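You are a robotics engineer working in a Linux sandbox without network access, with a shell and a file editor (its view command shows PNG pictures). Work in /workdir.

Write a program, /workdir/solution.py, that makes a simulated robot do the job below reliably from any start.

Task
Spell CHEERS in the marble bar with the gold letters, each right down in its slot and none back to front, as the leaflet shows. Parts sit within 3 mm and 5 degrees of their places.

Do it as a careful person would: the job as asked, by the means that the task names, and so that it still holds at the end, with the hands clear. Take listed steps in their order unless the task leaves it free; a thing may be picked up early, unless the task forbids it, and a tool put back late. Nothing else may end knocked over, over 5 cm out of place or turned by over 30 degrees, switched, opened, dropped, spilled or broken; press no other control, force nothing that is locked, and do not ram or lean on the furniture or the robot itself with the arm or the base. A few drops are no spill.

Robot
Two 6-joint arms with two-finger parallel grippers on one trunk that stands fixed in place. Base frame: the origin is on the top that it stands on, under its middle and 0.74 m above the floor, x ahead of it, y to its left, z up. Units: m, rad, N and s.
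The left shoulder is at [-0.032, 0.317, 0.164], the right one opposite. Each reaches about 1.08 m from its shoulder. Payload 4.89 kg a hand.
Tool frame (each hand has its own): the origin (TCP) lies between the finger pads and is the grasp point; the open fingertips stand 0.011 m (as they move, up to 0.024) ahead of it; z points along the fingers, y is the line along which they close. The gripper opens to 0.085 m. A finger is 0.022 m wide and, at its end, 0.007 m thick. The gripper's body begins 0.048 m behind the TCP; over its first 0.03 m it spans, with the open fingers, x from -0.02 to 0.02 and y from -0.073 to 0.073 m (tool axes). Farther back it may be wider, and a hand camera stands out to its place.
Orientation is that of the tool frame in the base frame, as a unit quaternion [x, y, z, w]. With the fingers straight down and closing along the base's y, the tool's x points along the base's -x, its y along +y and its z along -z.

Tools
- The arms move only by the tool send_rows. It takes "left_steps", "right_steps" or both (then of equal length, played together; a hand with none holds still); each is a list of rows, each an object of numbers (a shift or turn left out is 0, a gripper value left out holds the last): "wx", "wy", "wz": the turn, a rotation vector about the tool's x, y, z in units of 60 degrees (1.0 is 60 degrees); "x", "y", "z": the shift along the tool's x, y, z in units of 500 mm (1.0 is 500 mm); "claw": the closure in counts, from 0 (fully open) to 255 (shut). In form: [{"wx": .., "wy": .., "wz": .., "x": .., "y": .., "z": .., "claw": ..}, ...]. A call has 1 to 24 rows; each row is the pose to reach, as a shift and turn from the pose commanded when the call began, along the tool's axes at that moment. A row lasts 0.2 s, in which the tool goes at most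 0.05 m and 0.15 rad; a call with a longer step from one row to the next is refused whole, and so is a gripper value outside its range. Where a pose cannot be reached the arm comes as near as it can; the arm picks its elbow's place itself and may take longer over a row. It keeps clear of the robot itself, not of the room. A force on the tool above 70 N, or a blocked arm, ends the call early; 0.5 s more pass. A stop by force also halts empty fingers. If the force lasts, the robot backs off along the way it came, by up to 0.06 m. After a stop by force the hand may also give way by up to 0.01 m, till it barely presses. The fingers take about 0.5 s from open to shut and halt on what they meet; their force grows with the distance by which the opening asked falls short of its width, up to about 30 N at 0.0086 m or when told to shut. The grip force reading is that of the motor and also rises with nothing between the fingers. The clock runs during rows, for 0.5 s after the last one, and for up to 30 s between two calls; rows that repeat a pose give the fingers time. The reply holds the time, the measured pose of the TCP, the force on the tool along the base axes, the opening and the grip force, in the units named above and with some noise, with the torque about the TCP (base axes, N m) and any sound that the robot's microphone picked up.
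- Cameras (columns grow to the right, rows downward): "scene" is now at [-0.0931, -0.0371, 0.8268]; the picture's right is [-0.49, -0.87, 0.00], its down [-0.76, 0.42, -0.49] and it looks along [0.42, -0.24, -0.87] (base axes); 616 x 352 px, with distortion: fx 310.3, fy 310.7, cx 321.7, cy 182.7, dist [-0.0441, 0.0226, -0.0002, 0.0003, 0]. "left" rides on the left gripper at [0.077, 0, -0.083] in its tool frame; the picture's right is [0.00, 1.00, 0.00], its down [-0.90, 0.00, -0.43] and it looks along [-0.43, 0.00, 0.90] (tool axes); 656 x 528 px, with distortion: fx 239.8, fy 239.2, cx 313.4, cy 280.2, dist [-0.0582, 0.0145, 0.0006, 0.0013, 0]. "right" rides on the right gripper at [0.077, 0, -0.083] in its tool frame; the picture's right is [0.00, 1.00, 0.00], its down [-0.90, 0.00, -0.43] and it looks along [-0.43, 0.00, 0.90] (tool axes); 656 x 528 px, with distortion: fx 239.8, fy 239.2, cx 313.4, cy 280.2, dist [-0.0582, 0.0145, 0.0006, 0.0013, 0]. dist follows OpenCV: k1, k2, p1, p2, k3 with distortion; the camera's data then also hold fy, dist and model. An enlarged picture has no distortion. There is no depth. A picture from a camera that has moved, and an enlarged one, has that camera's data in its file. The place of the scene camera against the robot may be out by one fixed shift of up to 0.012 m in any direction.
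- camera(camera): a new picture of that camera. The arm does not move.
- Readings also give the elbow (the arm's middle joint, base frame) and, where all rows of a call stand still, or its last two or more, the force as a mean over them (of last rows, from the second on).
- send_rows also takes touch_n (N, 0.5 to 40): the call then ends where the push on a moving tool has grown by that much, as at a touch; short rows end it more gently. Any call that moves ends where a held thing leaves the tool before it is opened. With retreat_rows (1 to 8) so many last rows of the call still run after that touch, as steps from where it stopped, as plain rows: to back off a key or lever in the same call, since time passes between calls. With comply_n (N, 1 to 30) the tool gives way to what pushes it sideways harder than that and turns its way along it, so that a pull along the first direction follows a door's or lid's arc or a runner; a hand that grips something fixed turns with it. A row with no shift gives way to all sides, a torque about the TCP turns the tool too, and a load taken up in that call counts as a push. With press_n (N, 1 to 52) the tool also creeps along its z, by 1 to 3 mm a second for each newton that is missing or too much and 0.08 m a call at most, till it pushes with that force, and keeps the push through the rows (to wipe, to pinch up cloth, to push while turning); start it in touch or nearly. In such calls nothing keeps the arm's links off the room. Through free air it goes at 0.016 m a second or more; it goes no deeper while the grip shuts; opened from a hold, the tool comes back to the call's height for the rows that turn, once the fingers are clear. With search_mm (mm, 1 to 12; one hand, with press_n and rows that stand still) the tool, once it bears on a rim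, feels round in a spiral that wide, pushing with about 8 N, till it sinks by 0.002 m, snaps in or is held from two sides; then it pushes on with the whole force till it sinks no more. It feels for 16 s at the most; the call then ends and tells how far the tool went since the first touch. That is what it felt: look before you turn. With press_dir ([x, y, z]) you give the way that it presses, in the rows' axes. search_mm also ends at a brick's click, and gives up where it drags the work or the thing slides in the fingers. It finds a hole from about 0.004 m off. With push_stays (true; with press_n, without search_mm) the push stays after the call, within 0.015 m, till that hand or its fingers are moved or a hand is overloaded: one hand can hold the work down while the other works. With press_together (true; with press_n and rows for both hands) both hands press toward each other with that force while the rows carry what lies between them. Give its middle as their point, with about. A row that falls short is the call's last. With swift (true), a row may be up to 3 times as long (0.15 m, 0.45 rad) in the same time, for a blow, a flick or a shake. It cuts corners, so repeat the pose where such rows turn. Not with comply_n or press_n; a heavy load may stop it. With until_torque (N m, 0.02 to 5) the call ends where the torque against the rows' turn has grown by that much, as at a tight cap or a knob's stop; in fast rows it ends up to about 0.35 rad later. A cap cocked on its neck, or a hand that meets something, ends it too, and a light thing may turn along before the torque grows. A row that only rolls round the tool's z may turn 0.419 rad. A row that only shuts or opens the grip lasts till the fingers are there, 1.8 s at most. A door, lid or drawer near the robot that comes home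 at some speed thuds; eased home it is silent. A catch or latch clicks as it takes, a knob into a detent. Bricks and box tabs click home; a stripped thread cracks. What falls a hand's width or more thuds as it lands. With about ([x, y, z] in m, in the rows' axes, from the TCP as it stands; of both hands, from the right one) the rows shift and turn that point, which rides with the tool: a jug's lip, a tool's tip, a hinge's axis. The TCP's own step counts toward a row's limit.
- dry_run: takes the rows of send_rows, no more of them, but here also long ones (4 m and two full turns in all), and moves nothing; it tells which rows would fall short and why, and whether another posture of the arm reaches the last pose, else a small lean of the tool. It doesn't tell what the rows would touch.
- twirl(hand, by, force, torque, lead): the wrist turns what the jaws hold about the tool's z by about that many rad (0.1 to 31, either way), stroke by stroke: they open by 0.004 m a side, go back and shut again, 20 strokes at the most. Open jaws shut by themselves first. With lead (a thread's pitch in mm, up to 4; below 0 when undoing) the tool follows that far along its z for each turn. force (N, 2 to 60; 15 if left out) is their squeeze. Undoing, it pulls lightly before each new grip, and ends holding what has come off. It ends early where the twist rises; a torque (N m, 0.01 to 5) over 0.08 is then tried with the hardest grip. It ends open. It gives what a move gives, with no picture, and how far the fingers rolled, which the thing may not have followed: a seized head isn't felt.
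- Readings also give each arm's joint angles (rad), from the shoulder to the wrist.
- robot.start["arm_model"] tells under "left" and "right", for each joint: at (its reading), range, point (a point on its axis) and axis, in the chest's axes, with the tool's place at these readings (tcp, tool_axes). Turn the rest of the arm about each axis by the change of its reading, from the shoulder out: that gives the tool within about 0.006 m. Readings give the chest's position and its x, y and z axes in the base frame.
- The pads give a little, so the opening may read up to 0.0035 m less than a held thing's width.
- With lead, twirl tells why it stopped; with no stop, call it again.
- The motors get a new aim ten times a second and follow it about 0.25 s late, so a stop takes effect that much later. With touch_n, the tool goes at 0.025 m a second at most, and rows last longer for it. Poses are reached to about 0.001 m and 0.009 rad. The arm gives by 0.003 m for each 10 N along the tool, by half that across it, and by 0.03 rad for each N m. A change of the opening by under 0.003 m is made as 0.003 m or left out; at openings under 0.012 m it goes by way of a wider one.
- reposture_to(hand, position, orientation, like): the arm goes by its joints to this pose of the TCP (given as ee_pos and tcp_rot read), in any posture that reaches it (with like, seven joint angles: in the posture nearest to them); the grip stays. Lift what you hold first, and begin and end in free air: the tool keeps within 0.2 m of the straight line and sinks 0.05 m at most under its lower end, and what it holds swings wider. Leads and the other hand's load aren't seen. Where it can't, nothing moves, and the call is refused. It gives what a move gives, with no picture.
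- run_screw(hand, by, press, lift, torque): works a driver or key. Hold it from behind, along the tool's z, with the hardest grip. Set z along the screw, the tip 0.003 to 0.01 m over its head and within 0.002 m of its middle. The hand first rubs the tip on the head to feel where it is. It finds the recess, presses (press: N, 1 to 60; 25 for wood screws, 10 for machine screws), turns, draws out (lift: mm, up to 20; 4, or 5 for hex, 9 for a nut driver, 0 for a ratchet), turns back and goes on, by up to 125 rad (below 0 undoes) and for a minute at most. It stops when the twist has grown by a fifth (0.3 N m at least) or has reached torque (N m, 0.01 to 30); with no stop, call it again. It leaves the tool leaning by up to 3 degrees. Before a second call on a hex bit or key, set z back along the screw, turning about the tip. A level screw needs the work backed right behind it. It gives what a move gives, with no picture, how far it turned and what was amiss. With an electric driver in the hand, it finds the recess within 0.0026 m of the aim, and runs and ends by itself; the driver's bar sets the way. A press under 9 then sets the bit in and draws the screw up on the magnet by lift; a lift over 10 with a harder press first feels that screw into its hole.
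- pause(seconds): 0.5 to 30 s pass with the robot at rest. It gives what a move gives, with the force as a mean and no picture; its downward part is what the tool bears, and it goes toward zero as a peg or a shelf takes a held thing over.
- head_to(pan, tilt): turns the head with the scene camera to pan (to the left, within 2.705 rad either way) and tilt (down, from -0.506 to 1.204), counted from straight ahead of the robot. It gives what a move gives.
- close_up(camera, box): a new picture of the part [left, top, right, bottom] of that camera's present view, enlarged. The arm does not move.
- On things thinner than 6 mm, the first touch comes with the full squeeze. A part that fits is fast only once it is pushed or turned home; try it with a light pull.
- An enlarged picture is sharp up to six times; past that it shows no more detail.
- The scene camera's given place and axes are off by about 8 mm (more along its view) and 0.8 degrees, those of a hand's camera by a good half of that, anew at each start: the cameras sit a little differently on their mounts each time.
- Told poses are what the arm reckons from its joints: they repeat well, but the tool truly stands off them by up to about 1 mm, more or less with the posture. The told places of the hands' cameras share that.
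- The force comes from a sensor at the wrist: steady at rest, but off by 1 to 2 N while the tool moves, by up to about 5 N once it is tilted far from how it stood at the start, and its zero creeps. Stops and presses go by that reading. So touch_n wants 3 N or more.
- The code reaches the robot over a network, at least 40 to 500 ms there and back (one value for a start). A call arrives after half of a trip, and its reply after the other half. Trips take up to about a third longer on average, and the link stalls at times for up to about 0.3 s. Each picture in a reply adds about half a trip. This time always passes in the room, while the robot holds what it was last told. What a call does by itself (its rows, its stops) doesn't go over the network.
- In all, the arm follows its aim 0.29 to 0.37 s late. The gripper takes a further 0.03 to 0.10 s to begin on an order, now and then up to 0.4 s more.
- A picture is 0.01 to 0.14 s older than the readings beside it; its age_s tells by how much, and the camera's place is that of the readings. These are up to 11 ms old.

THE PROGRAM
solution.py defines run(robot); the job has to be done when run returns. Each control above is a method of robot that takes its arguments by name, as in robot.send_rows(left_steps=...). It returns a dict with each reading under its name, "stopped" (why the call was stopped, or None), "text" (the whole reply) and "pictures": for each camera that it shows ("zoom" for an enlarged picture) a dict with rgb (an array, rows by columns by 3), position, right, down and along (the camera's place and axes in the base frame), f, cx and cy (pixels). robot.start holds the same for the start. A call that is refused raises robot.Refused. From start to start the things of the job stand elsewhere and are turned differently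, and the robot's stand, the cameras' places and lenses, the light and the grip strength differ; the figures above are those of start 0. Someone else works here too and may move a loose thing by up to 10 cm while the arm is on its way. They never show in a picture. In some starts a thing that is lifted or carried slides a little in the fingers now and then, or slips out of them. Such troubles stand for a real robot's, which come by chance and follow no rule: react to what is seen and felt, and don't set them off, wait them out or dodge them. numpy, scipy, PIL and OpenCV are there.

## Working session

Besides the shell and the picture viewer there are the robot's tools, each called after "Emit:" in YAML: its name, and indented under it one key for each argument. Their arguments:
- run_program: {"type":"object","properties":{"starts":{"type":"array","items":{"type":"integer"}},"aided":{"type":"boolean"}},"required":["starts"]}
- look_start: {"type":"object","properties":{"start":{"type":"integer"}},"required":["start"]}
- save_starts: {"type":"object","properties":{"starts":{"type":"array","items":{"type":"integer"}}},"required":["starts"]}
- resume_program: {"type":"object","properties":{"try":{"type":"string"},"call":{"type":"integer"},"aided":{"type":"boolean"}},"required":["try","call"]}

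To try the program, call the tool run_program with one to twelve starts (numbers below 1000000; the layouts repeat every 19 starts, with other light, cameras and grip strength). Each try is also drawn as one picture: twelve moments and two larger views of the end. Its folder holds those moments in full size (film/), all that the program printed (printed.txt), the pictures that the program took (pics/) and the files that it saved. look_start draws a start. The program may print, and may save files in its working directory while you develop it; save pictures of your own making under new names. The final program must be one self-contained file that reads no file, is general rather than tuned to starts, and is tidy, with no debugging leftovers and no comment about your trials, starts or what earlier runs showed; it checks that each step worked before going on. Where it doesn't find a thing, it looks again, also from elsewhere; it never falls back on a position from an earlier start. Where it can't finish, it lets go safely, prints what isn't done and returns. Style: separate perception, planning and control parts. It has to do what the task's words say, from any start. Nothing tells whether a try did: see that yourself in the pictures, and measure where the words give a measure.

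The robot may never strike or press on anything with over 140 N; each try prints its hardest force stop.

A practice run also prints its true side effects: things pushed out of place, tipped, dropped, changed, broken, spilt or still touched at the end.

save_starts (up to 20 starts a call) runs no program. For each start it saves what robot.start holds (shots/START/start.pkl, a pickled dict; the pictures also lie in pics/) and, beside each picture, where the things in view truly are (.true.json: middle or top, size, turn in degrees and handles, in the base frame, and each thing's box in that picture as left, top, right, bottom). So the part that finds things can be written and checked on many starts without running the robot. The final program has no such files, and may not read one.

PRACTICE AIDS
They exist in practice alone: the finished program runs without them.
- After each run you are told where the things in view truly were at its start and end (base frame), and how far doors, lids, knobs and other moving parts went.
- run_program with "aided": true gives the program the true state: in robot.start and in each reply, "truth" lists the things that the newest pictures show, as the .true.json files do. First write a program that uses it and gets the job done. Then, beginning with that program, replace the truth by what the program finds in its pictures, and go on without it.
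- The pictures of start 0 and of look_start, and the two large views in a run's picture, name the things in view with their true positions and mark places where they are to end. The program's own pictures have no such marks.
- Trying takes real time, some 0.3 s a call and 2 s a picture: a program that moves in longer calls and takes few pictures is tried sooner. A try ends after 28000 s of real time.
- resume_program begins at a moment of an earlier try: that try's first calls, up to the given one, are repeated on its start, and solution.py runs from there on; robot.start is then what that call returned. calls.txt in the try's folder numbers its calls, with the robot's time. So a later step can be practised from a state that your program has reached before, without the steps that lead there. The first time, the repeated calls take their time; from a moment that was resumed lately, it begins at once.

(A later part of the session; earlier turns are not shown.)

```bash
cd /workdir && cat parts/40_control.py
```

```text
# ======================================================================
# Control
# ======================================================================

# Paces: the most that one row shifts and turns.
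FREE, CARRYING, SLOW, GENTLE, FEELING = (0.04, 0.13), (0.025, 0.1), (0.015, 0.06), (0.008, 0.04), (0.005, 0.04)
PARKING = {"left": 0.0, "right": -2.75}  # The way that an idle arm faces.
SLIDE = 0.025                # The room that is left for a carried letter to slide down in the fingers.
HOVER = TAB_LENGTH + 0.015   # The height over its slot at which a letter is lined up.
SEARCH = (0, -0.0015, 0.0015, 0, -0.003, 0.003)  # How far to the side of where it was seen a slot is tried.
ATTEMPTS = 15


class Link:
    """The robot, and its latest readings."""

    def __init__(self, robot):
        self.robot = robot
        self.readings = dict(robot.start)

    def call(self, name, **arguments):
        try:
            reply = getattr(self.robot, name)(**arguments)
        except self.robot.Refused as refusal:
            raise Trouble(f"the robot refused {name}: {refusal}") from refusal
        self.readings.update(reply)
        return reply


def claw_row(opening):
    return {"claw": round(np.interp(opening, (0, 0.018, 0.0356, 0.0525, WIDEST), (255, 200, 150, 100, 0)))}


class Arm:
    """One arm with its gripper and its camera."""

    def __init__(self, link, side):
        start = link.robot.start
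        self.link, self.side = link, side
        chest = pose(np.array(start["chest axes"]).T, start["chest position"])
        self.chain = Chain(start["arm_model"][side], chest, PARKING[side])
        self.partner = None
        self.camera = Camera(start["pictures"][side])
        self.pinched = None  # The width that the fingers are shut on.
        self.letter = None   # What it holds,
        self.hold = None     # and that letter's pose in the tool's frame.

    def reading(self, name):
        return np.array(self.link.readings[f"{self.side}_{name}"], float)

    @property
    def tool(self):
        return pose(Rotation.from_quat(self.reading("tcp_rot")).as_matrix(), self.reading("ee_pos"))

    @property
    def joints(self):
        return self.reading("joint angles")[self.chain.used]

    @property
    def opening(self):
        return float(self.reading("gripper_width"))

    @property
    def posture(self):
        return Posture(self.chain, self.joints, self.tool, self.opening)

    def load(self, slide=SLIDE):
        """Points on the held letter in the tool's frame, as it is and as it may slide."""
        if self.letter is None:
            return None
        skin = apply(self.hold, self.letter.shape.skin)
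        return np.vstack([skin, skin[::2] + (0, 0, slide)])

    def follow_letter(self):
        """Keep the held letter's pose up to date, and notice if it is gone."""
        letter = self.letter
        if letter is None:
            return
        letter.pose = self.tool @ self.hold
        if self.opening < self.pinched - 0.006:
            self.letter = None
            letter.pose = pose(None, letter.middle * (1, 1, 0)) @ pose(rot_x(np.pi / 2))
            raise Trouble(f"the letter {letter.shape.name} slipped out of the fingers")

    def _rows(self, poses):
        tool, vector, rows = self.tool, np.zeros(3), []
        for place in poses:
            short = rotation_between(tool, place)
            long = short * (1 - 2 * np.pi / max(np.linalg.norm(short), 1e-9))
            vector = min(short, long, key=lambda way: np.linalg.norm(way - vector))
            row = np.r_[apply(inverse(tool), place[:3, 3]) / 0.5, vector / (np.pi / 3)]
            rows.append(dict(zip(("x", "y", "z", "wx", "wy", "wz"), map(float, row))))
        return rows

    def _send(self, rows, **options):
        """Send rows; returns why they were stopped, if they were."""
        stopped = self.link.call("send_rows", **{f"{self.side}_steps": rows}, **options)["stopped"]
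        self.follow_letter()
        self.partner.follow_letter()
        return stopped

    def _play(self, waypoints, pace, **options):
        """Go through waypoints; returns why the hand stopped short, if it did."""
        steps = steps_along(self.tool, waypoints, *pace) + waypoints[-1:]
        for first in range(0, len(steps), 24):
            part = steps[first:first + 24]
            stopped = self._send(self._rows(part), **options)
            if stopped or gap(self.tool, part[-1])[0] > 0.01:
                return stopped or "out of reach"
        return None

    def move(self, waypoints, pace=None):
        stopped = self._play(waypoints, pace or (FREE if self.letter is None else CARRYING))
        if stopped:
            raise Trouble(f"the {self.side} arm did not get there: {stopped}")

    def settle(self, goal):
        """Go to a near pose, and take out what the arm misses it by."""
        for _ in range(3):
            distance, angle = gap(self.tool, goal)
            if distance < 0.0003 and angle < 0.004:
                return
            self.move([goal], SLOW)

    def feel(self, goal, force):
        """Go slowly towards a pose; returns whether the hand met something on the way."""
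        return self._play([goal], FEELING, touch_n=force) is not None

    def press_down(self, force):
        """Push down, and give way to the sides."""
        down = [float(part) for part in -self.tool[2, :3]]
        self._send([{"x": 0.0}] * 8, press_n=force, press_dir=down, comply_n=2)

    def open_to(self, opening):
        """Open the fingers; a grip is eased first, so that they do not spring apart."""
        ease = [claw_row(self.opening - 0.001)] * 2 if self.pinched else []
        self.letter = self.pinched = None
        self._send(ease + [claw_row(opening)] * 2)

    def pinch(self, width):
        """Squeeze with the full force, and check that something of this width is between the fingers."""
        self.pinched = width
        self._send([claw_row(width - 0.01 if width > 0.022 else 0)] * 3)
        if abs(self.opening - width) > 0.004:
            raise Trouble(f"the fingers shut to {self.opening:.3f} m instead of {width:.3f} m")

    def withdraw(self):
        """Draw the hand back along its fingers; most of the way will do."""
        goal = self.tool @ shift(z=-APPROACH)
        stopped = self._play([goal], SLOW)
        if gap(self.tool, goal)[0] > APPROACH / 2:
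            raise Trouble(f"the {self.side} hand could not draw back: {stopped}")

    def _verdict(self, waypoints):
        return self.link.call("dry_run", **{f"{self.side}_steps": self._rows(waypoints)})["text"]

    def travel(self, room, goal, detours=(), onward=()):
        """Go to a pose by a clear way that the robot allows, as it does the onward poses; returns whether it went."""
        ways = routes(room, self.tool, self.joints, goal, self.opening, self.load(), detours)
        for waypoints in itertools.islice(ways, 6):
            verdict = self._verdict([*waypoints, *onward])
            if "fall short" not in verdict:
                self.move(waypoints)
                return True
            if "no clear posture" in verdict:
                break
        return False

    def make_room(self, room):
        """If the arm has got too close to the other one or to its own body, edge away."""
        if room.clearance(self.tool, self.joints, self.opening, self.load()) < 0:
            for goal in itertools.islice(ways_out(room, self.tool, self.joints, self.opening, self.load()), 15):
                if "fall short" not in self._verdict([goal]):
                    return self.move([goal], SLOW)

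    def _view(self, picture):
        view = View(picture, self.camera)
        view.discount(np.vstack([self.posture.limbs[:25], self.partner.posture.limbs[:-2],
                                 self.chain.column(), self.partner.chain.column()]), LIMB_RADIUS + 0.015)
        hands = np.vstack([self.posture.hand, self.partner.posture.hand])
        view.discount(hands[np.linalg.norm(hands - view.pose[:3, 3], axis=1) > 0.065], 0.007)
        return view

    def look(self):
        return self._view(self.link.call("camera", camera=self.side)["pictures"][self.side])

    def look_closely(self, wide, points):
        """An enlarged picture of the part of a view that shows these points."""
        pixels = np.clip(wide.project(points), 0, wide.size)
        low, high = pixels.min(axis=0), pixels.max(axis=0)
        half = np.clip(((high - low) / wide.size).max() * 0.55, 1 / 12, 1 / 2) * wide.size
        middle = np.clip((low + high) / 2, half, wide.size - half)
        box = [int(value) for value in np.r_[middle - half, middle + half]]
        view = self._view(self.link.call("close_up", camera=self.side, box=box)["pictures"]["zoom"])
        view.told_pose[:3, 3] = wide.told_pose[:3, 3]
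        return view


def letter_bounds(place, margin):
    half = np.array([FOOT_HALF, THICKNESS / 2]) + margin
    return apply(place, box_points((*-half, -TAB_LENGTH - margin), (*half, LETTER_HEIGHT + margin), 1.0))


class Job:
    """The steps of spelling the word."""

    def __init__(self, robot):
        link = Link(robot)
        self.arms = [Arm(link, side) for side in ("left", "right")]
        self.arms[0].partner, self.arms[1].partner = self.arms[::-1]
        self.scene = Scene([arm.chain for arm in self.arms])
        self.tried = []  # The poses in which the present letter has been pinched, pushed or held out.

    # ------------------------------------------------------------ the arms

    def room(self, arm):
        return self.scene.room(arm.chain, arm.partner.posture, without=arm.letter)

    def park(self, arm):
        """Fold the arm out of the way: at its parking place, or else as near to it as it can turn."""
        chain, room = arm.chain, self.room(arm)
        arm.make_room(room)
        for azimuth in np.linspace(PARKING[arm.side], arm.joints[0] * chain.axes[0, 2], 6):
            goal = chain.forward(chain.facing(azimuth))[0]
            if gap(arm.tool, goal)[0] < 0.02 or room.allows([goal], arm.opening, 0.03) and arm.travel(room, goal):
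                return
        raise Trouble(f"the {arm.side} arm has no clear way to its parking place")

    def use(self, arm):
        """Get an arm ready to work alone."""
        self.park(arm.partner)
        if not arm.camera.calibrated:
            self.calibrate(arm, [])

    def look_from(self, arm, viewpoints, points=None):
        """A view from the first of these poses that the arm can go to and that shows the points, or None."""
        room = self.room(arm)
        for goal in viewpoints:
            if (room.allows([goal], arm.opening, 0.012, arm.load())
                    and (points is None or room.in_sight(goal, points)) and arm.travel(room, goal)):
                return arm.look()
        return None

    def put_down(self, arm, wanted=()):
        """Lower the held letter to the table and let it go: at a wanted pose of the hand, or else where it can be."""
        room = self.room(arm)
        others = (goal for goal in resting_poses(self.scene, arm.tool, arm.hold, arm.letter.shape)
                  if room.allows([shift(z=0.002) @ goal], arm.opening + 0.012, 0.001, arm.load(0)))
        for goal in itertools.islice(itertools.chain(wanted, others), 30):
            if arm.travel(room, shift(z=APPROACH) @ goal, onward=[goal]):
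                arm.move([shift(z=SLIDE) @ goal], GENTLE)
                break
        else:
            goal = shift(z=-apply(arm.tool, arm.load(0))[:, 2].min()) @ arm.tool
        arm.feel(goal, 4)
        arm.open_to(arm.opening + 0.012)
        arm.withdraw()

    def stand_clear(self, arm):
        """Open an empty hand that is shut, and draw it back from whatever it is close to."""
        if arm.pinched:
            arm.open_to(max(arm.opening + 0.005, 0.02))
        if self.room(arm).clearance(arm.tool, arm.joints, arm.opening, strict=False) < 0.01:
            arm.withdraw()

    def back_off(self):
        """Let go of everything safely, draw the hands back and park them."""
        empty = sorted((arm for arm in self.arms if arm.letter is None), key=lambda arm: -arm.tool[2, 3])
        laden = [arm for arm in self.arms if arm.letter is not None]
        for step, arm in [*itertools.product((self.stand_clear, self.park), empty),
                          *itertools.product((self.put_down, self.park), laden)]:
            with reported():
                step(arm)

    # ---------------------------------------------------------- the survey

    def survey(self):
        """Find the bar and the row of letters from above, and calibrate the first camera."""
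        scene, arm = self.scene, self.arms[0]
        for hand in self.arms:
            hand.move([at_height(hand.tool, max(hand.tool[2, 3], HEADROOM + 0.05))])
        self.park(arm.partner)
        views = []
        for x, y in ((0.33, -0.25), (0.17, -0.25), (0.25, 0.05), (0.25, -0.38), (0.45, 0.0), (0.45, -0.3)):
            views += filter(None, [self.look_from(arm, [viewpoint(np.array([x, y, 0]), HEADROOM + 0.13, 0)])])
            bar, row = (find_bar(views, scene.spelt), find_row(views)) if views else (None, None)
            if bar is not None and row is not None:
                break
        else:
            raise Trouble("the bar or the letters could not be found")
        scene.bar, (scene.row, scene.row_length) = bar, row
        views = self.calibrate(arm, views)
        scene.row, scene.row_length = find_row(views) or row

    def calibrate(self, arm, views):
        """Look at the slots from several sides to learn how the camera sits on the hand."""
        scene = self.scene
        for attempt in range(3):
            if attempt or not views:
                views = [self.locate_bar(arm)]
            targets = [slot_pose(scene.bar, index)[:3, 3] for index in sorted(scene.free, key=lambda k: abs(k - 2.4))]
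            for yaw, lean in ((1.4, 0.0), (0.0, 0.45), (-1.4, 0.0)):
                views += filter(None, [self.look_from(arm, (viewpoint(target, distance, yaw, lean)
                                                            for distance in (0.24, 0.3) for target in targets))])
            scene.bar, _ = fit_bar(views, scene.bar, scene.free, calibrate=True)
            if len(views) > 2 and all(max(fit_bar([view], scene.bar, scene.free)[1].values()) > 0.7 for view in views):
                arm.camera.calibrated = True
                return views
            arm.camera.mount_error = np.eye(4)
        raise Trouble(f"the {arm.side} camera could not be calibrated")

    def read_rack(self):
        """Look at the faces of the letters in the rack, and tell which is which."""
        scene = self.scene
        views = []
        for arm, shares in zip(self.arms, ((-0.33, 0, 0.33), (0.36, 0.15, -0.2))):
            self.use(arm)
            for share in shares:
                part = scene.row @ shift(x=share * scene.row_length)
                points = apply(part, box_points((-0.1, 0, 0), (0.1, 0, LETTER_HEIGHT), 0.1))
< truncated lines 323-359 >
...:
            if bar_lies_well(self.scene) or not self.drag_bar():
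                return

    def drag_bar(self):
        """Put a finger in a slot and one beside the bar, and draw it along; returns whether there was a way to."""
        scene = self.scene
        for arm, (index, grip, poses) in itertools.product(self.arms, bar_drags(scene)):
            path = [place @ grip.pose for place in [poses[0] @ shift(z=APPROACH), *poses]]
            if arm.letter is None and scene.room(arm.chain, with_bar=False).allows(path, grip.opening, 0.003):
                self.use(arm)
                arm.open_to(grip.opening)
                if arm.travel(self.room(arm), path[0], onward=path[1:2]):
                    break
        else:
            return False
        if self.track_bar(arm.look(), [index]):
            goal = scene.bar @ grip.pose
            arm.settle(shift(z=0.012) @ goal)
            arm.feel(goal, 6)
            if arm.tool[2, 3] < goal[2, 3] + 0.0025:
                arm.move([place @ inverse(poses[0]) @ arm.tool for place in poses[1:]], GENTLE)
                scene.move_bar(poses[-1])
            arm.withdraw()
        self.locate_bar(arm)
        return True

    # ------------------------------------------------- picking a letter up

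    def find(self, letter):
        """Look for a letter that is no longer where it was: first round its last place, then along the rack."""
        scene = self.scene
        lane = [apply(scene.row, (share * scene.row_length, -0.08, 0)) for share in (0, -0.45, 0.45)]
        for target in np.array([letter.middle, *lane]) * (1, 1, 0):
            arm = min(self.arms, key=lambda arm: abs(np.linalg.norm(arm.chain.base - target) - 0.45))
            self.use(arm)
            points = box_points(target - (0.03, 0.03, 0), target + (0.03, 0.03, 0), 0.06)
            views = list(filter(None, (self.look_from(arm, side, points) for side in viewpoints_round(target))))
            bar = find_bar(views, scene.spelt)
            if bar is not None:
                scene.move_bar(bar)
            views = [view.blank_out(scene.others(letter)) for view in views]
            lumps = gold_lumps(views, target)[:3] if len(views) > 1 else []
            fits = [find_loose(views, letter.shape, middle) for middle in lumps]
            place, evidence = max(fits, key=lambda fit: fit[1], default=(None, 0))
            if evidence > 0.5:
                letter.pose = place
                return
        raise Trouble(f"the letter {letter.shape.name} could not be found")

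    def approach(self, arm, letter, grip):
        """Bring the open hand before a grip on the letter; returns whether there was a way."""
        goal = letter.pose @ grip.pose
        arm.open_to(grip.opening)
        return arm.travel(self.room(arm), goal @ shift(z=-APPROACH), onward=[goal])

    def close_on(self, arm, letter, grip):
        """Look at the letter from before the grip, then go in and pinch it."""
        floor = floor_under(letter.pose)
        views = [arm.look().blank_out(self.scene.others(letter))]
        spread = SEEN_EDGE_ON if grip.width == THICKNESS else LYING
        letter.pose = fit_letter(views, letter.shape, letter.pose, spread, floor)
        if overlap(views, letter.shape, letter.pose, floor)[1] < 0.4:
            raise Trouble(f"the letter {letter.shape.name} is not where it was")
        goal = letter.pose @ grip.pose
        arm.settle(goal @ shift(z=-0.05))
        if not arm.feel(goal, 6):
            arm.settle(goal)
        elif gap(arm.tool, goal)[0] > 0.004:
            raise Trouble(f"the fingers met something beside the letter {letter.shape.name}")
        arm.pinch(grip.width)

    def pick_up(self, letter, ways):
        """Pinch and lift the letter in the first of these ways that is open and not yet tried.

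        Returns the arm and the way's purpose, or None twice.
        """
        for chain, grip, purpose in ways:
            arm = self.arms[self.scene.chains.index(chain)]
            if self.untried(letter.pose @ grip.pose):
                self.use(arm)
                if self.approach(arm, letter, grip):
                    self.tried.append(letter.pose @ grip.pose)
                    self.close_on(arm, letter, grip)
                    arm.letter, arm.hold = letter, inverse(arm.tool) @ letter.pose
                    arm.move([shift(z=0.024) @ arm.tool], GENTLE)
                    arm.move([shift(z=0.028) @ arm.tool])
                    return arm, purpose
        return None, None

    def untried(self, place):
        return all(np.any(np.greater(gap(place, earlier), (0.005, 0.15))) for earlier in self.tried)

    def lay_straight(self, letter):
        """Lay an awkwardly lying letter along the bar; returns whether there was a way to pinch it."""
        arm, places = self.pick_up(letter, ways_to_lay(self.scene, letter))
        if arm is None:
            return False
        self.put_down(arm, [place @ inverse(arm.hold) for place in places])
        return True

    def shove(self, letter):
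        """Push a letter that cannot be pinched out into the open; returns whether there was a way to."""
        ways = (way for way in shoves(self.scene, letter) if self.untried(way[1]))
        for chain, start, end in itertools.islice(ways, 30):
            arm = self.arms[self.scene.chains.index(chain)]
            self.use(arm)
            arm.open_to(0)
            if arm.travel(self.room(arm), start @ shift(z=-APPROACH), onward=[start, end]):
                self.tried.append(start)
                arm.feel(start, 4)
                first = arm.tool
                arm.feel(at_height(end, first[2, 3]), 8)
                letter.pose = shift(*(arm.tool - first)[:3, 3]) @ letter.pose
                arm.withdraw()
                return True
        return False

    def hand_over(self, giver, slot):
        """Hold the letter out to the other hand, which takes it by the top; returns that arm."""
        scene, letter, taker = self.scene, giver.letter, giver.partner
        for _ in range(3):
            self.park(taker)
            places = itertools.islice(filter(self.untried, meetings(scene, giver.chain, letter, giver.hold, slot)), 12)
            place = next((each for each in places if giver.travel(self.room(giver), each @ inverse(giver.hold))), None)
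            if place is None:
                break
            self.tried.append(place)
            sides = (self.look_from(taker, side, letter.middle[None]) for side in viewpoints_round(letter.middle))
            self.measure_hold(giver, [*itertools.islice(filter(None, sides), 3), giver.look()])
            room = scene.room(taker.chain, giver.posture, letter)
            for grip in taking_grips(scene, taker.chain, letter, slot):
                if can_pinch(room, letter.pose, grip) and self.approach(taker, letter, grip):
                    self.close_on(taker, letter, grip)
                    giver.open_to(giver.opening + 0.012)
                    taker.letter, taker.hold = letter, inverse(grip.pose)
                    giver.withdraw()
                    self.park(giver)
                    return taker
        raise Trouble("the hands found no way to meet")

    # ------------------------------------------------- putting a letter in

    def measure_hold(self, arm, views, floor=-1.0):
        letter = arm.letter
        views = [view.blank_out(self.scene.others(letter)) for view in views]
        hold, share = find_in_hand(views, letter.shape, arm.tool, arm.hold, floor)
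        if share < 0.6:
            raise Trouble(f"the letter {letter.shape.name} could not be made out in the fingers")
        arm.hold, letter.pose = hold, arm.tool @ hold

    def bring(self, arm, index):
        """Carry the letter to beside its slot, and measure both there; returns the other hand's view of them."""
        scene = self.scene
        for _ in range(3):
            slot = slot_pose(scene.bar, index)
            beside = [place @ inverse(arm.hold) for place in waiting_places(scene, slot)]
            if not any(arm.travel(self.room(arm), goal, lanes(scene.row, arm.tool, goal)) for goal in beside):
                raise Trouble("there is no clear way to the slot")
            own = arm.look()
            if self.track_bar(own, (index, index + 1)):
                break
            self.locate_bar(arm)
            self.fetch_bar()
            self.use(arm)
        else:
            raise Trouble("the slot could not be seen")
        watch, hold = self.watch_slot(arm, slot), arm.hold
        if watch is None:
            raise Trouble("the other hand cannot see the slot")
        self.measure_hold(arm, [arm.look_closely(own, letter_bounds(arm.letter.pose, 0.012)),
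                                arm.partner.look_closely(watch, letter_bounds(arm.letter.pose, 0.025))])
        if np.any(np.greater(gap(hold, arm.hold), (0.008, 0.08))):  # It has slid, so the arm needs other room.
            return self.watch_slot(arm, slot) or watch
        return watch

    def watch_slot(self, arm, slot):
        """The other hand's view of the held letter and its slot, or None."""
        points = np.vstack([letter_bounds(place, 0)[::2] for place in (arm.letter.pose, slot)])
        poses = watching_poses(self.scene, arm.chain, arm.joints, slot, arm.hold, arm.partner.opening)
        return self.look_from(arm.partner, poses, points)

    def look_at_slot(self, watcher, watch, index):
        slot = slot_pose(self.scene.bar, index)
        return watcher.look_closely(watch, np.vstack([letter_bounds(slot @ shift(z=z), 0.008) for z in (0.008, HOVER)]))

    def line_up(self, arm, watch, index):
        """Hold the letter upright just over its slot; returns whether the other hand's camera finds it so."""
        scene = self.scene
        slot = slot_pose(scene.bar, index)
        aside = apply(inverse(slot), arm.letter.pose[:3, 3])[:2]
        upright, over = (slot @ shift(*offset, HOVER) @ inverse(arm.hold) for offset in (aside, (0, 0)))
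        path = steps_between(upright, over, 0.01, 0.1)
        if not self.room(arm).allows(path, arm.opening, 0.0, arm.load(0), arm.joints):
            raise Trouble(f"there is no room to put the letter {arm.letter.shape.name} in as it is held")
        arm.move([upright])
        if arm.feel(over, 6):
            arm.move([upright @ shift(z=-0.02)], GENTLE)
        view = self.look_at_slot(arm.partner, watch, index)
        bar, seen = fit_bar([view], scene.bar, [index])
        if seen[index] > 0.4:  # Both hands are to take the slot for one and the same point.
            for each in (view, watch):
                each.told_pose[:3, 3] += (slot - slot_pose(bar, index))[:3, 3]
        self.measure_hold(arm, [view])
        distance, angle = gap(arm.letter.pose, slot @ shift(z=HOVER))
        return distance < 0.006 and angle < 0.06

    def lower(self, arm, watch, index):
        """Lower the lined-up letter into its slot; returns whether it went right down, or else draws it out again."""
        slot = slot_pose(self.scene.bar, index)
        arm.settle(slot @ shift(z=TAB_LENGTH + 0.005) @ inverse(arm.hold))
        arm.feel(slot @ shift(z=-0.004) @ inverse(arm.hold), 5)
        if arm.letter.pose[2, 3] > slot[2, 3] + 0.0015:
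            arm.press_down(8)
        self.measure_hold(arm, [self.look_at_slot(arm.partner, watch, index)], slot[2, 3])
        distance, angle = gap(arm.letter.pose, slot)
        if distance < 0.004 and angle < 0.07:
            return True
        arm.move([shift(z=slot[2, 3] + HOVER - arm.letter.pose[2, 3]) @ arm.tool], GENTLE)
        return False

    def put_in(self, arm, index):
        """Put the held letter into its slot, let go, and check how it sits."""
        letter = arm.letter
        watch = self.bring(arm, index)
        bar = self.scene.bar
        for aside in SEARCH:
            self.scene.move_bar(bar @ shift(y=aside))
            if any(self.line_up(arm, watch, index) for _ in range(3)) and self.lower(arm, watch, index):
                break
        else:
            raise Trouble(f"the letter {letter.shape.name} would not go into its slot")
        arm.open_to(THICKNESS + 0.016)
        arm.withdraw()
        slot = slot_pose(self.scene.bar, index)
        seen, share, _ = recognise([self.look_at_slot(arm.partner, watch, index)], slot, SEATED)
        distance, angle = gap(seen.pose, slot)
        if seen.shape is not letter.shape or share < 0.7 or distance > 0.0025 or angle > 0.06:
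            raise Trouble(f"the letter {letter.shape.name} does not sit well")
        letter.pose = slot
        self.scene.spelt[index] = letter

    # ------------------------------------------------------------ the word

    def set_letter(self, index):
        """Put the right letter into a slot; after a mishap, look for it and try again."""
        scene = self.scene
        spare = [letter for letter in scene.letters if letter not in scene.spelt.values()]
        letter = min((letter for letter in spare if letter.shape.name == WORD[index]),
                     key=lambda letter: (letter.handled, gap(letter.pose, slot_pose(scene.bar, index))[0]))
        self.tried = []
        for _ in range(ATTEMPTS):
            if letter.handled:
                self.back_off()
                self.find(letter)
            letter.handled = True
            with reported():
                self.fetch_bar()
                slot = slot_pose(scene.bar, index)
                arm, direct = self.pick_up(letter, ways_to_take(scene, letter, slot))
                if arm is not None:
                    return self.put_in(arm if direct else self.hand_over(arm, slot), index)
                if not (self.lay_straight(letter) or self.shove(letter)):
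                    break
        raise Trouble(f"the letter {letter.shape.name} could not be got into its slot")

    def insist_on(self, step, *arguments):
        """Take a step; if it goes wrong, get the hands clear and take it once more."""
        with reported():
            return step(*arguments)
        self.back_off()
        return step(*arguments)

    def spell(self):
        for step in (self.survey, self.fetch_bar, self.read_rack):
            self.insist_on(step)
        for arm in self.arms:
            self.insist_on(self.use, arm)
        for _ in range(2):  # A letter that was out of reach may be less so once the others are out of the rack.
            for index in self.scene.free:
                with reported():
                    self.set_letter(index)
                if index not in self.scene.spelt:
                    self.back_off()

    def finish(self):
        """Leave the hands empty and clear, and say what is not done."""
        self.back_off()
        for index in self.scene.free:
            print(f"Not done: the letter {WORD[index]} is not in slot {index + 1}.")


def run(robot):
    job = Job(robot)
    with reported():
        job.spell()
    job.finish()
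```

```bash
cd /workdir && rm -rf dev/parts_v6 && cp -r parts dev/parts_v6 && ./build.sh && sed -n 318,362p parts/40_control.py
```

```text
1944 solution.py
        for arm, shares in zip(self.arms, ((-0.33, 0, 0.33), (0.36, 0.15, -0.2))):
            self.use(arm)
            for share in shares:
                part = scene.row @ shift(x=share * scene.row_length)
                points = apply(part, box_points((-0.1, 0, 0), (0.1, 0, LETTER_HEIGHT), 0.1))
                wide = self.look_from(arm, face_viewpoints(part, (0.27, 0.36)), points)
                if wide is not None:
                    views += [wide, arm.look_closely(wide, points)]
            places = letter_places(views, scene.row, scene.row_length) if views else []
            read = [recognise(views, place, STANDING) for place in places]
            names = [letter.shape.name for letter, share, lead in read if share > 0.6 and lead > 0.04]
            if all(names.count(name) >= WORD.count(name) for name in WORD):
                scene.letters = [letter for letter, _, _ in read]
                return
        raise Trouble("not all of the word's letters were seen in the rack")

    # ------------------------------------------------------------- the bar

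    def track_bar(self, view, needed):
        """Refit the bar in a view; returns whether one of the needed slots is still where it was, or nearly."""
        bar, seen = fit_bar([view], self.scene.bar, self.scene.free)
        if all(seen.get(index, 0) < 0.5 for index in needed):
            return False
        self.scene.move_bar(bar)
        return True

    def locate_bar(self, arm):
        """Find the bar afresh from above; returns the view that showed it."""
        scene = self.scene
        middle = (slot_pose(scene.bar, scene.free[0]) + slot_pose(scene.bar, scene.free[-1]))[:3, 3] / 2
        for offset in ((0.03, 0, 0), (0.1, 0.1, 0), (0, -0.1, 0), (0.12, -0.1, 0), (0, 0.12, 0)):
            view = self.look_from(arm, (viewpoint(middle + offset, distance, yaw)
                                        for distance in (0.32, 0.4) for yaw in (0, 0.8, -0.8)))
            bar = view and find_bar([view], scene.spelt)
            if bar is not None:
                scene.move_bar(bar)
                return view
        raise Trouble("the bar could not be found")

    def fetch_bar(self):
        """Slide the bar to where the hands reach all of its free slots, or as near to there as it will go."""
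        for _ in range(5):
            if bar_lies_well(self.scene) or not self.drag_bar():
                return
```

Emit:
run_program:
  starts: [1006]

```text
start 1006: the program ran to its end; ended at 620 s after 307 calls; force stops 0; side effects: none; picture: runs/037_start1006/film.png
truly, at the start (base frame, m): marble bar middle [0.204, -0.272, 0.014], turned -88.0 degrees; c-shaped letter middle [0.29, -0.48, 0.054], turned -90.0 degrees; h-shaped letter middle [0.29, -0.556, 0.055], turned -90.0 degrees; e-shaped letter middle [0.29, -0.024, 0.055], turned -90.0 degrees; e-shaped letter middle [0.29, -0.328, 0.055], turned 90.0 degrees; r-shaped letter middle [0.29, -0.176, 0.055], turned -90.0 degrees; s-shaped letter middle [0.29, -0.1, 0.054], turned 90.0 degrees; sign leaflet middle [0.58, -0.193, 0.133], turned -98.0 degrees; flute bowl middle [0.24, 0.202, 0.076], turned -90.0 degrees; t-shaped letter middle [0.29, -0.252, 0.055], turned -90.0 degrees; flute bowl middle [0.285, 0.274, 0.076], turned -90.0 degrees; flute bowl middle [0.195, 0.276, 0.076], turned -90.0 degrees
truly, at the end (base frame, m): marble bar middle [0.123, -0.086, 0.014], turned -88.0 degrees; c-shaped letter middle [0.118, 0.079, 0.058], turned -89.0 degrees; h-shaped letter middle [0.12, 0.013, 0.059], turned -88.0 degrees; e-shaped letter middle [0.122, -0.053, 0.059], turned -89.0 degrees; e-shaped letter middle [0.124, -0.119, 0.059], turned -89.0 degrees; r-shaped letter middle [0.126, -0.185, 0.059], turned -88.0 degrees; s-shaped letter middle [0.127, -0.251, 0.058], turned -89.0 degrees; sign leaflet middle [0.58, -0.193, 0.133], turned -98.0 degrees; t-shaped letter middle [0.29, -0.252, 0.055], turned -90.0 degrees; flute leaflet middle [0.539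, 0.47, 0.133], turned -90.0 degrees; flute bowl middle [0.285, 0.274, 0.076], turned -90.0 degrees; o-shaped letter middle [0.29, -0.404, 0.054], turned -90.0 degrees; flute bowl middle [0.24, 0.202, 0.076], turned -90.0 degrees; flute bowl middle [0.195, 0.276, 0.076], turned -90.0 degrees
```

```bash
cd /workdir && cat runs/037_start1006/printed.txt
```

```text
(no output)
```

View /workdir/runs/037_start1006/film.png

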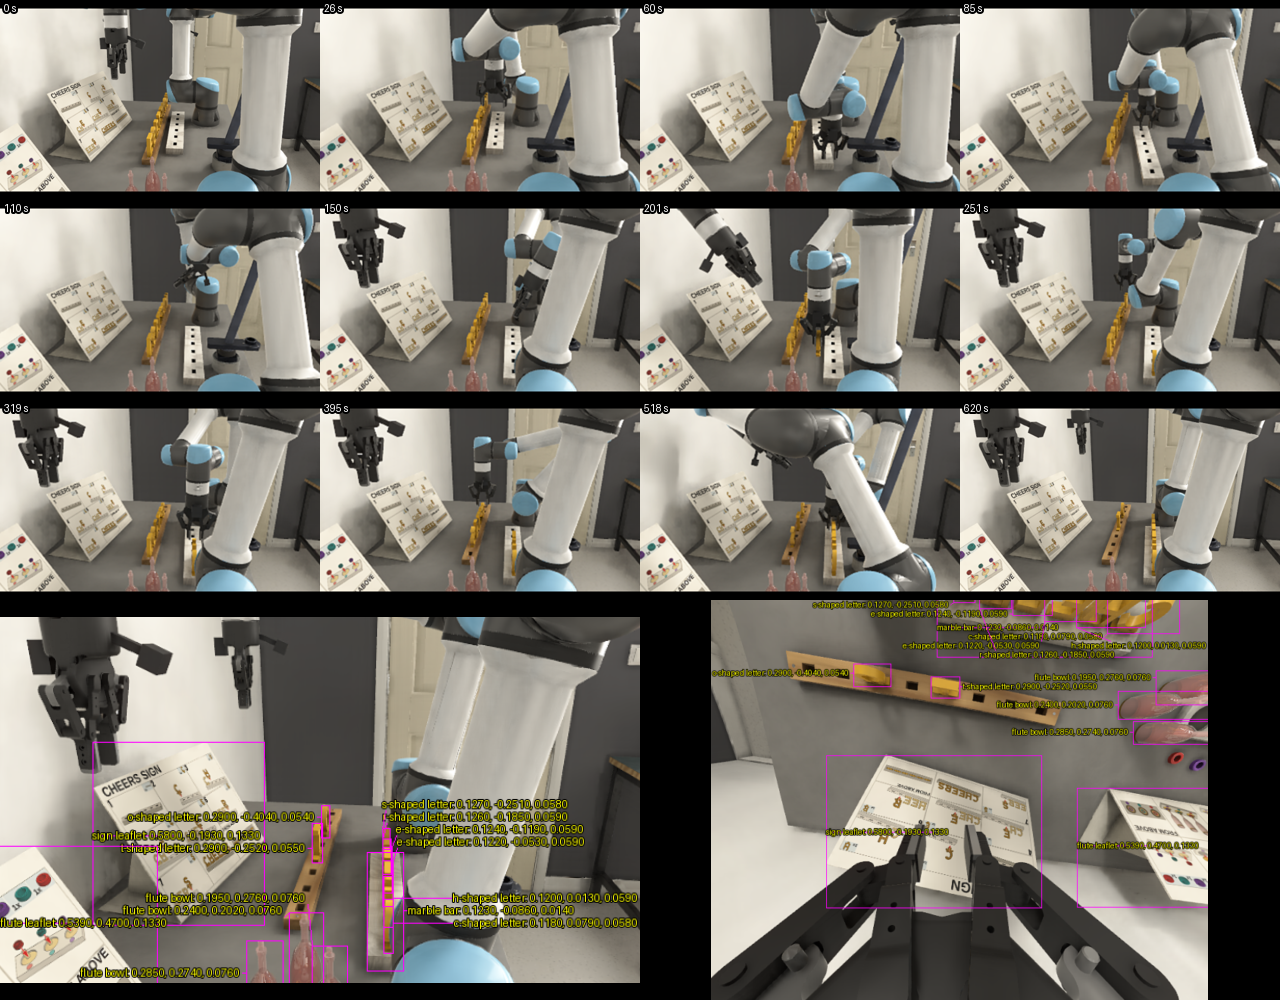

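```bash
cd /workdir && cat dev/mkresume.py; cat dev/wrap.py; sed -n 145,156p runs/035_start1006/calls.txt; cat runs/035_start1006/printed.txt | head; tail -40 runs/036_start1006/solution.py
```

```text
# usage: mkresume.py START RUN body.py  -> solution.py with embedded model; body defines body(job)
import sys,pickle,json,glob,numpy as np
st=pickle.load(open('/workdir/shots/%d/start.pkl'%(int(sys.argv[1])%19),'rb'))
cams=pickle.load(open('/workdir/runs/%s/cams.pkl'%sys.argv[2],'rb'))
src=''.join(open(f).read() for f in sorted(glob.glob('/workdir/parts/*.py')))+open('/workdir/dev/wrap.py').read()
src+='''
_MODEL=%r
_CAMS=%r
def P(x,y,z,a,b,c): return pose(Rotation.from_euler('xyz',(a,b,c),degrees=True).as_matrix(),np.array((x,y,z))/1000)
def setup(sc,y0=-.024,bar=(.1487,-.0868,-89.2),done=0):
    ORDER=[6,7,0,4,2,1]
    sc.bar=pose(rot_z(np.radians(bar[2])),(*bar[:2],.028));sc.row=pose(rot_z(-np.pi/2),(.29,y0-3.5*.076,.024));sc.row_length=.592
    sc.letters=[Letter(SHAPES[n],pose(rot_z(np.pi/2 if k in(1,4) else -np.pi/2),(.29,y0-.076*k,.024))) for k,n in enumerate('ESRTEOCH')];sc.spelt={}
    for k in range(done): sc.spelt[k]=sc.letters[ORDER[k]];sc.spelt[k].pose=slot_pose(sc.bar,k)
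    return sc.letters[ORDER[done]]
def _run(robot):
    robot.start['arm_model']=_MODEL
    robot.start['pictures']={s:{'rgb':np.full((4,4,3),100)} for s in('left','right')}
    job=Job(robot)
    for a in job.arms:
        a.camera.cast,a.camera.mount_error=map(np.array,_CAMS[a.side]);a.camera.cast=a.camera.cast.astype(np.float32);a.camera.calibrated=True
    body(job)
'''%(json.loads(json.dumps(st['arm_model'],default=lambda a:np.asarray(a).tolist())),{k:(c.tolist(),m.tolist()) for k,(c,m) in cams.items()})
open('/workdir/solution.py','w').write(src+open(sys.argv[3]).read())


# ---- DEV ONLY ----
import warnings; warnings.simplefilter('ignore',UserWarning)
import time as _t, traceback as _tb, pickle as _pk
_LOG=open('log.txt','w');_J=[]
np.set_printoptions(precision=4,suppress=True,linewidth=170)
def log(*a): print(*a,file=_LOG,flush=True)
def fmt(T):
    if isinstance(T,np.ndarray) and T.shape==(4,4): return '(%.1f %.1f %.1f | %.1f %.1f %.1f)'%(*T[:3,3]*1000,*Rotation.from_matrix(T[:3,:3]).as_euler('xyz',degrees=True))
    if isinstance(T,Letter): return T.shape.name+fmt(T.pose)
    if isinstance(T,Grip): return 'G%.0f'%(T.width*1000)+fmt(T.pose)
    if isinstance(T,Shape): return T.name
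    if isinstance(T,Arm): return T.side
    if isinstance(T,(tuple,list)): return '['+' '.join(map(fmt,T[:8]))+']'
    if isinstance(T,dict): return '{'+' '.join('%s:%s'%(k,fmt(v)) for k,v in T.items())+'}'
    if isinstance(T,(float,np.floating)): return '%.4g'%T
    if isinstance(T,(View,Room,Job,Scene)) or hasattr(T,'__next__'): return type(T).__name__[0]+str(getattr(T,'n',''))
    return str(T)[:120]
_D=[0];_N=[0]
def _trace(owner,name,after=None,args=True):
    f=owner[name] if isinstance(owner,dict) else getattr(owner,name,None)
    if f is None: return
    def g(*a,**k):
        _D[0]+=1;n=_N[0]
        try: r=f(*a,**k)
        except Exception as e: log('  '*_D[0]+'!!',name,'#%d'%_N[0],repr(e)[:150]);raise
        finally: _D[0]-=1
        log('  '*_D[0]+name,'#%d-%d'%(n,_N[0]),fmt(a) if args else '','->',fmt(r),after(a,r) if after else '');return r
    if isinstance(owner,dict): owner[name]=g
    else: setattr(owner,name,g)
def _truth(near=None):
    T=_J[0].arms[0].link.readings.get('truth') or []
    if near is not None: T=sorted([t for t in T if 'letter' in t['name']],key=lambda t:np.linalg.norm(t['centre']-near))[:1]
    else: T=[t for t in T if 'marble' in t['name']]
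    return ' '.join('TRUE %s %s %s'%(t['name'][0],t['centre'],{k:v for k,v in t.items() if k in('yaw','tilt','roll','pitch')}) for t in T)
def _lt(l):
    if l is None: return ''
    c=apply(l.pose,(0,0,.0305));return fmt(l)+' mid %s '%c+_truth(c)
_call=Link.call
def _c(self,name,**k):
    r=_call(self,name,**k);_N[0]+=1
    ex=[l[:150] for l in r['text'].split('\n') if not l.startswith(('left_','right_','chest','clock','head')) and 'allow a turn' not in l and 'every row is in reach' not in l and name not in('camera','close_up') and l.strip()]
    ex=[l for l in ex if not l.startswith('stops so far')]
    for sd in('left','right'):
        if sd+'_steps' in k and name=='send_rows' and (ex or np.linalg.norm(r[sd+'_wrist_force'])>5): ex.append('F %s T %s w %s at %s'%(r[sd+'_wrist_force'],r[sd+'_ft_torque'],r[sd+'_gripper_width'],r[sd+'_ee_pos']))
    if ex: log('  '*_D[0]+'   @%d'%_N[0],name,{a:b for a,b in k.items() if 'steps' not in a},ex)
    return r
Link.call=_c
_vi=View.__init__
def _v(self,*a): _vi(self,*a);self.n=_N[0]
View.__init__=_v
_ji=Job.__init__
def _j(self,r): _ji(self,r);_J.append(self)
Job.__init__=_j
G=globals()
for _n in ('find_bar','find_row','recognise','gold_lumps','find_loose','find_in_hand'): _trace(G,_n,args=False)
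_trace(Job,'calibrate',lambda a,r:fmt(a[1].camera.mount_error)+fmt(a[0].scene.bar)+_truth(),False)
for _n in ('track_bar','locate_bar'): _trace(Job,_n,lambda a,r:fmt(a[0].scene.bar)+_truth())
for _n in ('drag_bar','set_letter','read_rack','survey','back_off','put_down','approach','hand_over','pick_up','put_in','shove','lay_straight'): _trace(Job,_n)
_trace(Job,'find',lambda a,r:_lt(a[1]),False)
_trace(Job,'close_on',lambda a,r:_lt(a[2]),False)
for _n in ('bring','line_up','lower'): _trace(Job,_n,lambda a,r:_lt(a[1].letter)+(fmt(a[2].told_pose[:3,3]*1000)+fmt(a[0].scene.bar) if len(a)>3 else fmt(a[1].partner.tool)),False)
for _n in ('feel','press_down'): _trace(Arm,_n,lambda a,r:fmt(a[0].tool)+' F %s'%a[0].reading('wrist_force'))
_mv=Arm.move
def _m(self,w,pace=None,**k):
    if self.letter is not None and len(w)>1: log('  '*_D[0]+'   carry #%d'%_N[0],' '.join('%.0f,%.0f,%.0f'%tuple(p[:3,3]*1000) for p in [self.tool]+w))
    return _mv(self,w,pace,**k)
Arm.move=_m
_print=print
def print(*a,**k):
    _print(*a,**k)
    if 'file' not in k: _print('PRINT #%d'%_N[0],*a,file=_LOG,flush=True)
_run=run
def run(robot):
    t=_t.time()
    try: _run(robot)
    except Exception: log(_tb.format_exc());print('CRASH',_tb.format_exc()[-400:])
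    j=_J[0];log('real %.0f cpu %.0f clock %s'%(_t.time()-t,_t.process_time(),j.arms[0].link.readings['clock']))
    _pk.dump({a.side:(a.camera.cast,a.camera.mount_error) for a in j.arms},open('cams.pkl','wb'))
@contextlib.contextmanager
def reported():
    try: yield
    except Trouble as trouble: print(f"Trouble: {trouble}.")
    except Exception: log(_tb.format_exc());print('BUG',_tb.format_exc()[-400:])
145 293.3 s send_rows
146 294.8 s send_rows
147 296.3 s send_rows
148 298.7 s send_rows
149 299.2 s close_up
150 301.6 s send_rows
151 303.7 s send_rows
152 304.2 s close_up
153 307.0 s send_rows
154 308.2 s send_rows
155 310.4 s dry_run
156 311.2 s dry_run
Trouble: the left arm has no clear way to its parking place.
Trouble: the left hand could not draw back: out of reach.
Trouble: the right hand could not draw back: out of reach.
Trouble: the left arm has no clear way to its parking place.
Trouble: the right arm has no clear way to its parking place.
Trouble: the left arm has no clear way to its parking place.
Trouble: the left hand could not draw back: out of reach.
Trouble: the right hand could not draw back: out of reach.
Trouble: the left arm has no clear way to its parking place.
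Trouble: the right arm has no clear way to its parking place.
        self.back_off()
        return step(*arguments)

    def spell(self):
        for step in (self.survey, self.fetch_bar, self.read_rack):
            self.insist_on(step)
        for arm in self.arms:
            self.insist_on(self.use, arm)
        for _ in range(2):  # A letter that was out of reach may be less so once the others are out of the rack.
            for index in self.scene.free:
                with reported():
                    self.set_letter(index)
                if index not in self.scene.spelt:
                    self.back_off()

    def finish(self):
        """Leave the hands empty and clear, and say what is not done."""
        self.back_off()
        for index in self.scene.free:
            print(f"Not done: the letter {WORD[index]} is not in slot {index + 1}.")


def run(robot):
    job = Job(robot)
    with reported():
        job.spell()
    job.finish()

import pickle
def run(robot):
    np.set_printoptions(precision=3,suppress=True,linewidth=170)
    st=robot.start
    pickle.dump({k:v for k,v in st.items() if k!='pictures'},open('state.pkl','wb'))
    for s in('left','right'): print(s,st[s+'_ee_pos'],st[s+'_joint angles'],st[s+'_elbow'])
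    for s in('left','right'):
        tool=pose(Rotation.from_quat(st[s+'_tcp_rot']).as_matrix(),st[s+'_ee_pos'])
        for d in np.vstack([np.eye(3),-np.eye(3)]):
            v=tool[:3,:3].T@d*0.03/0.5
            t=robot.dry_run(**{s+'_steps':[dict(x=float(v[0]),y=float(v[1]),z=float(v[2]))]})['text']
            print(s,d,[l[:170] for l in t.split('\n') if 'short' in l or 'reach' in l][:1])
```

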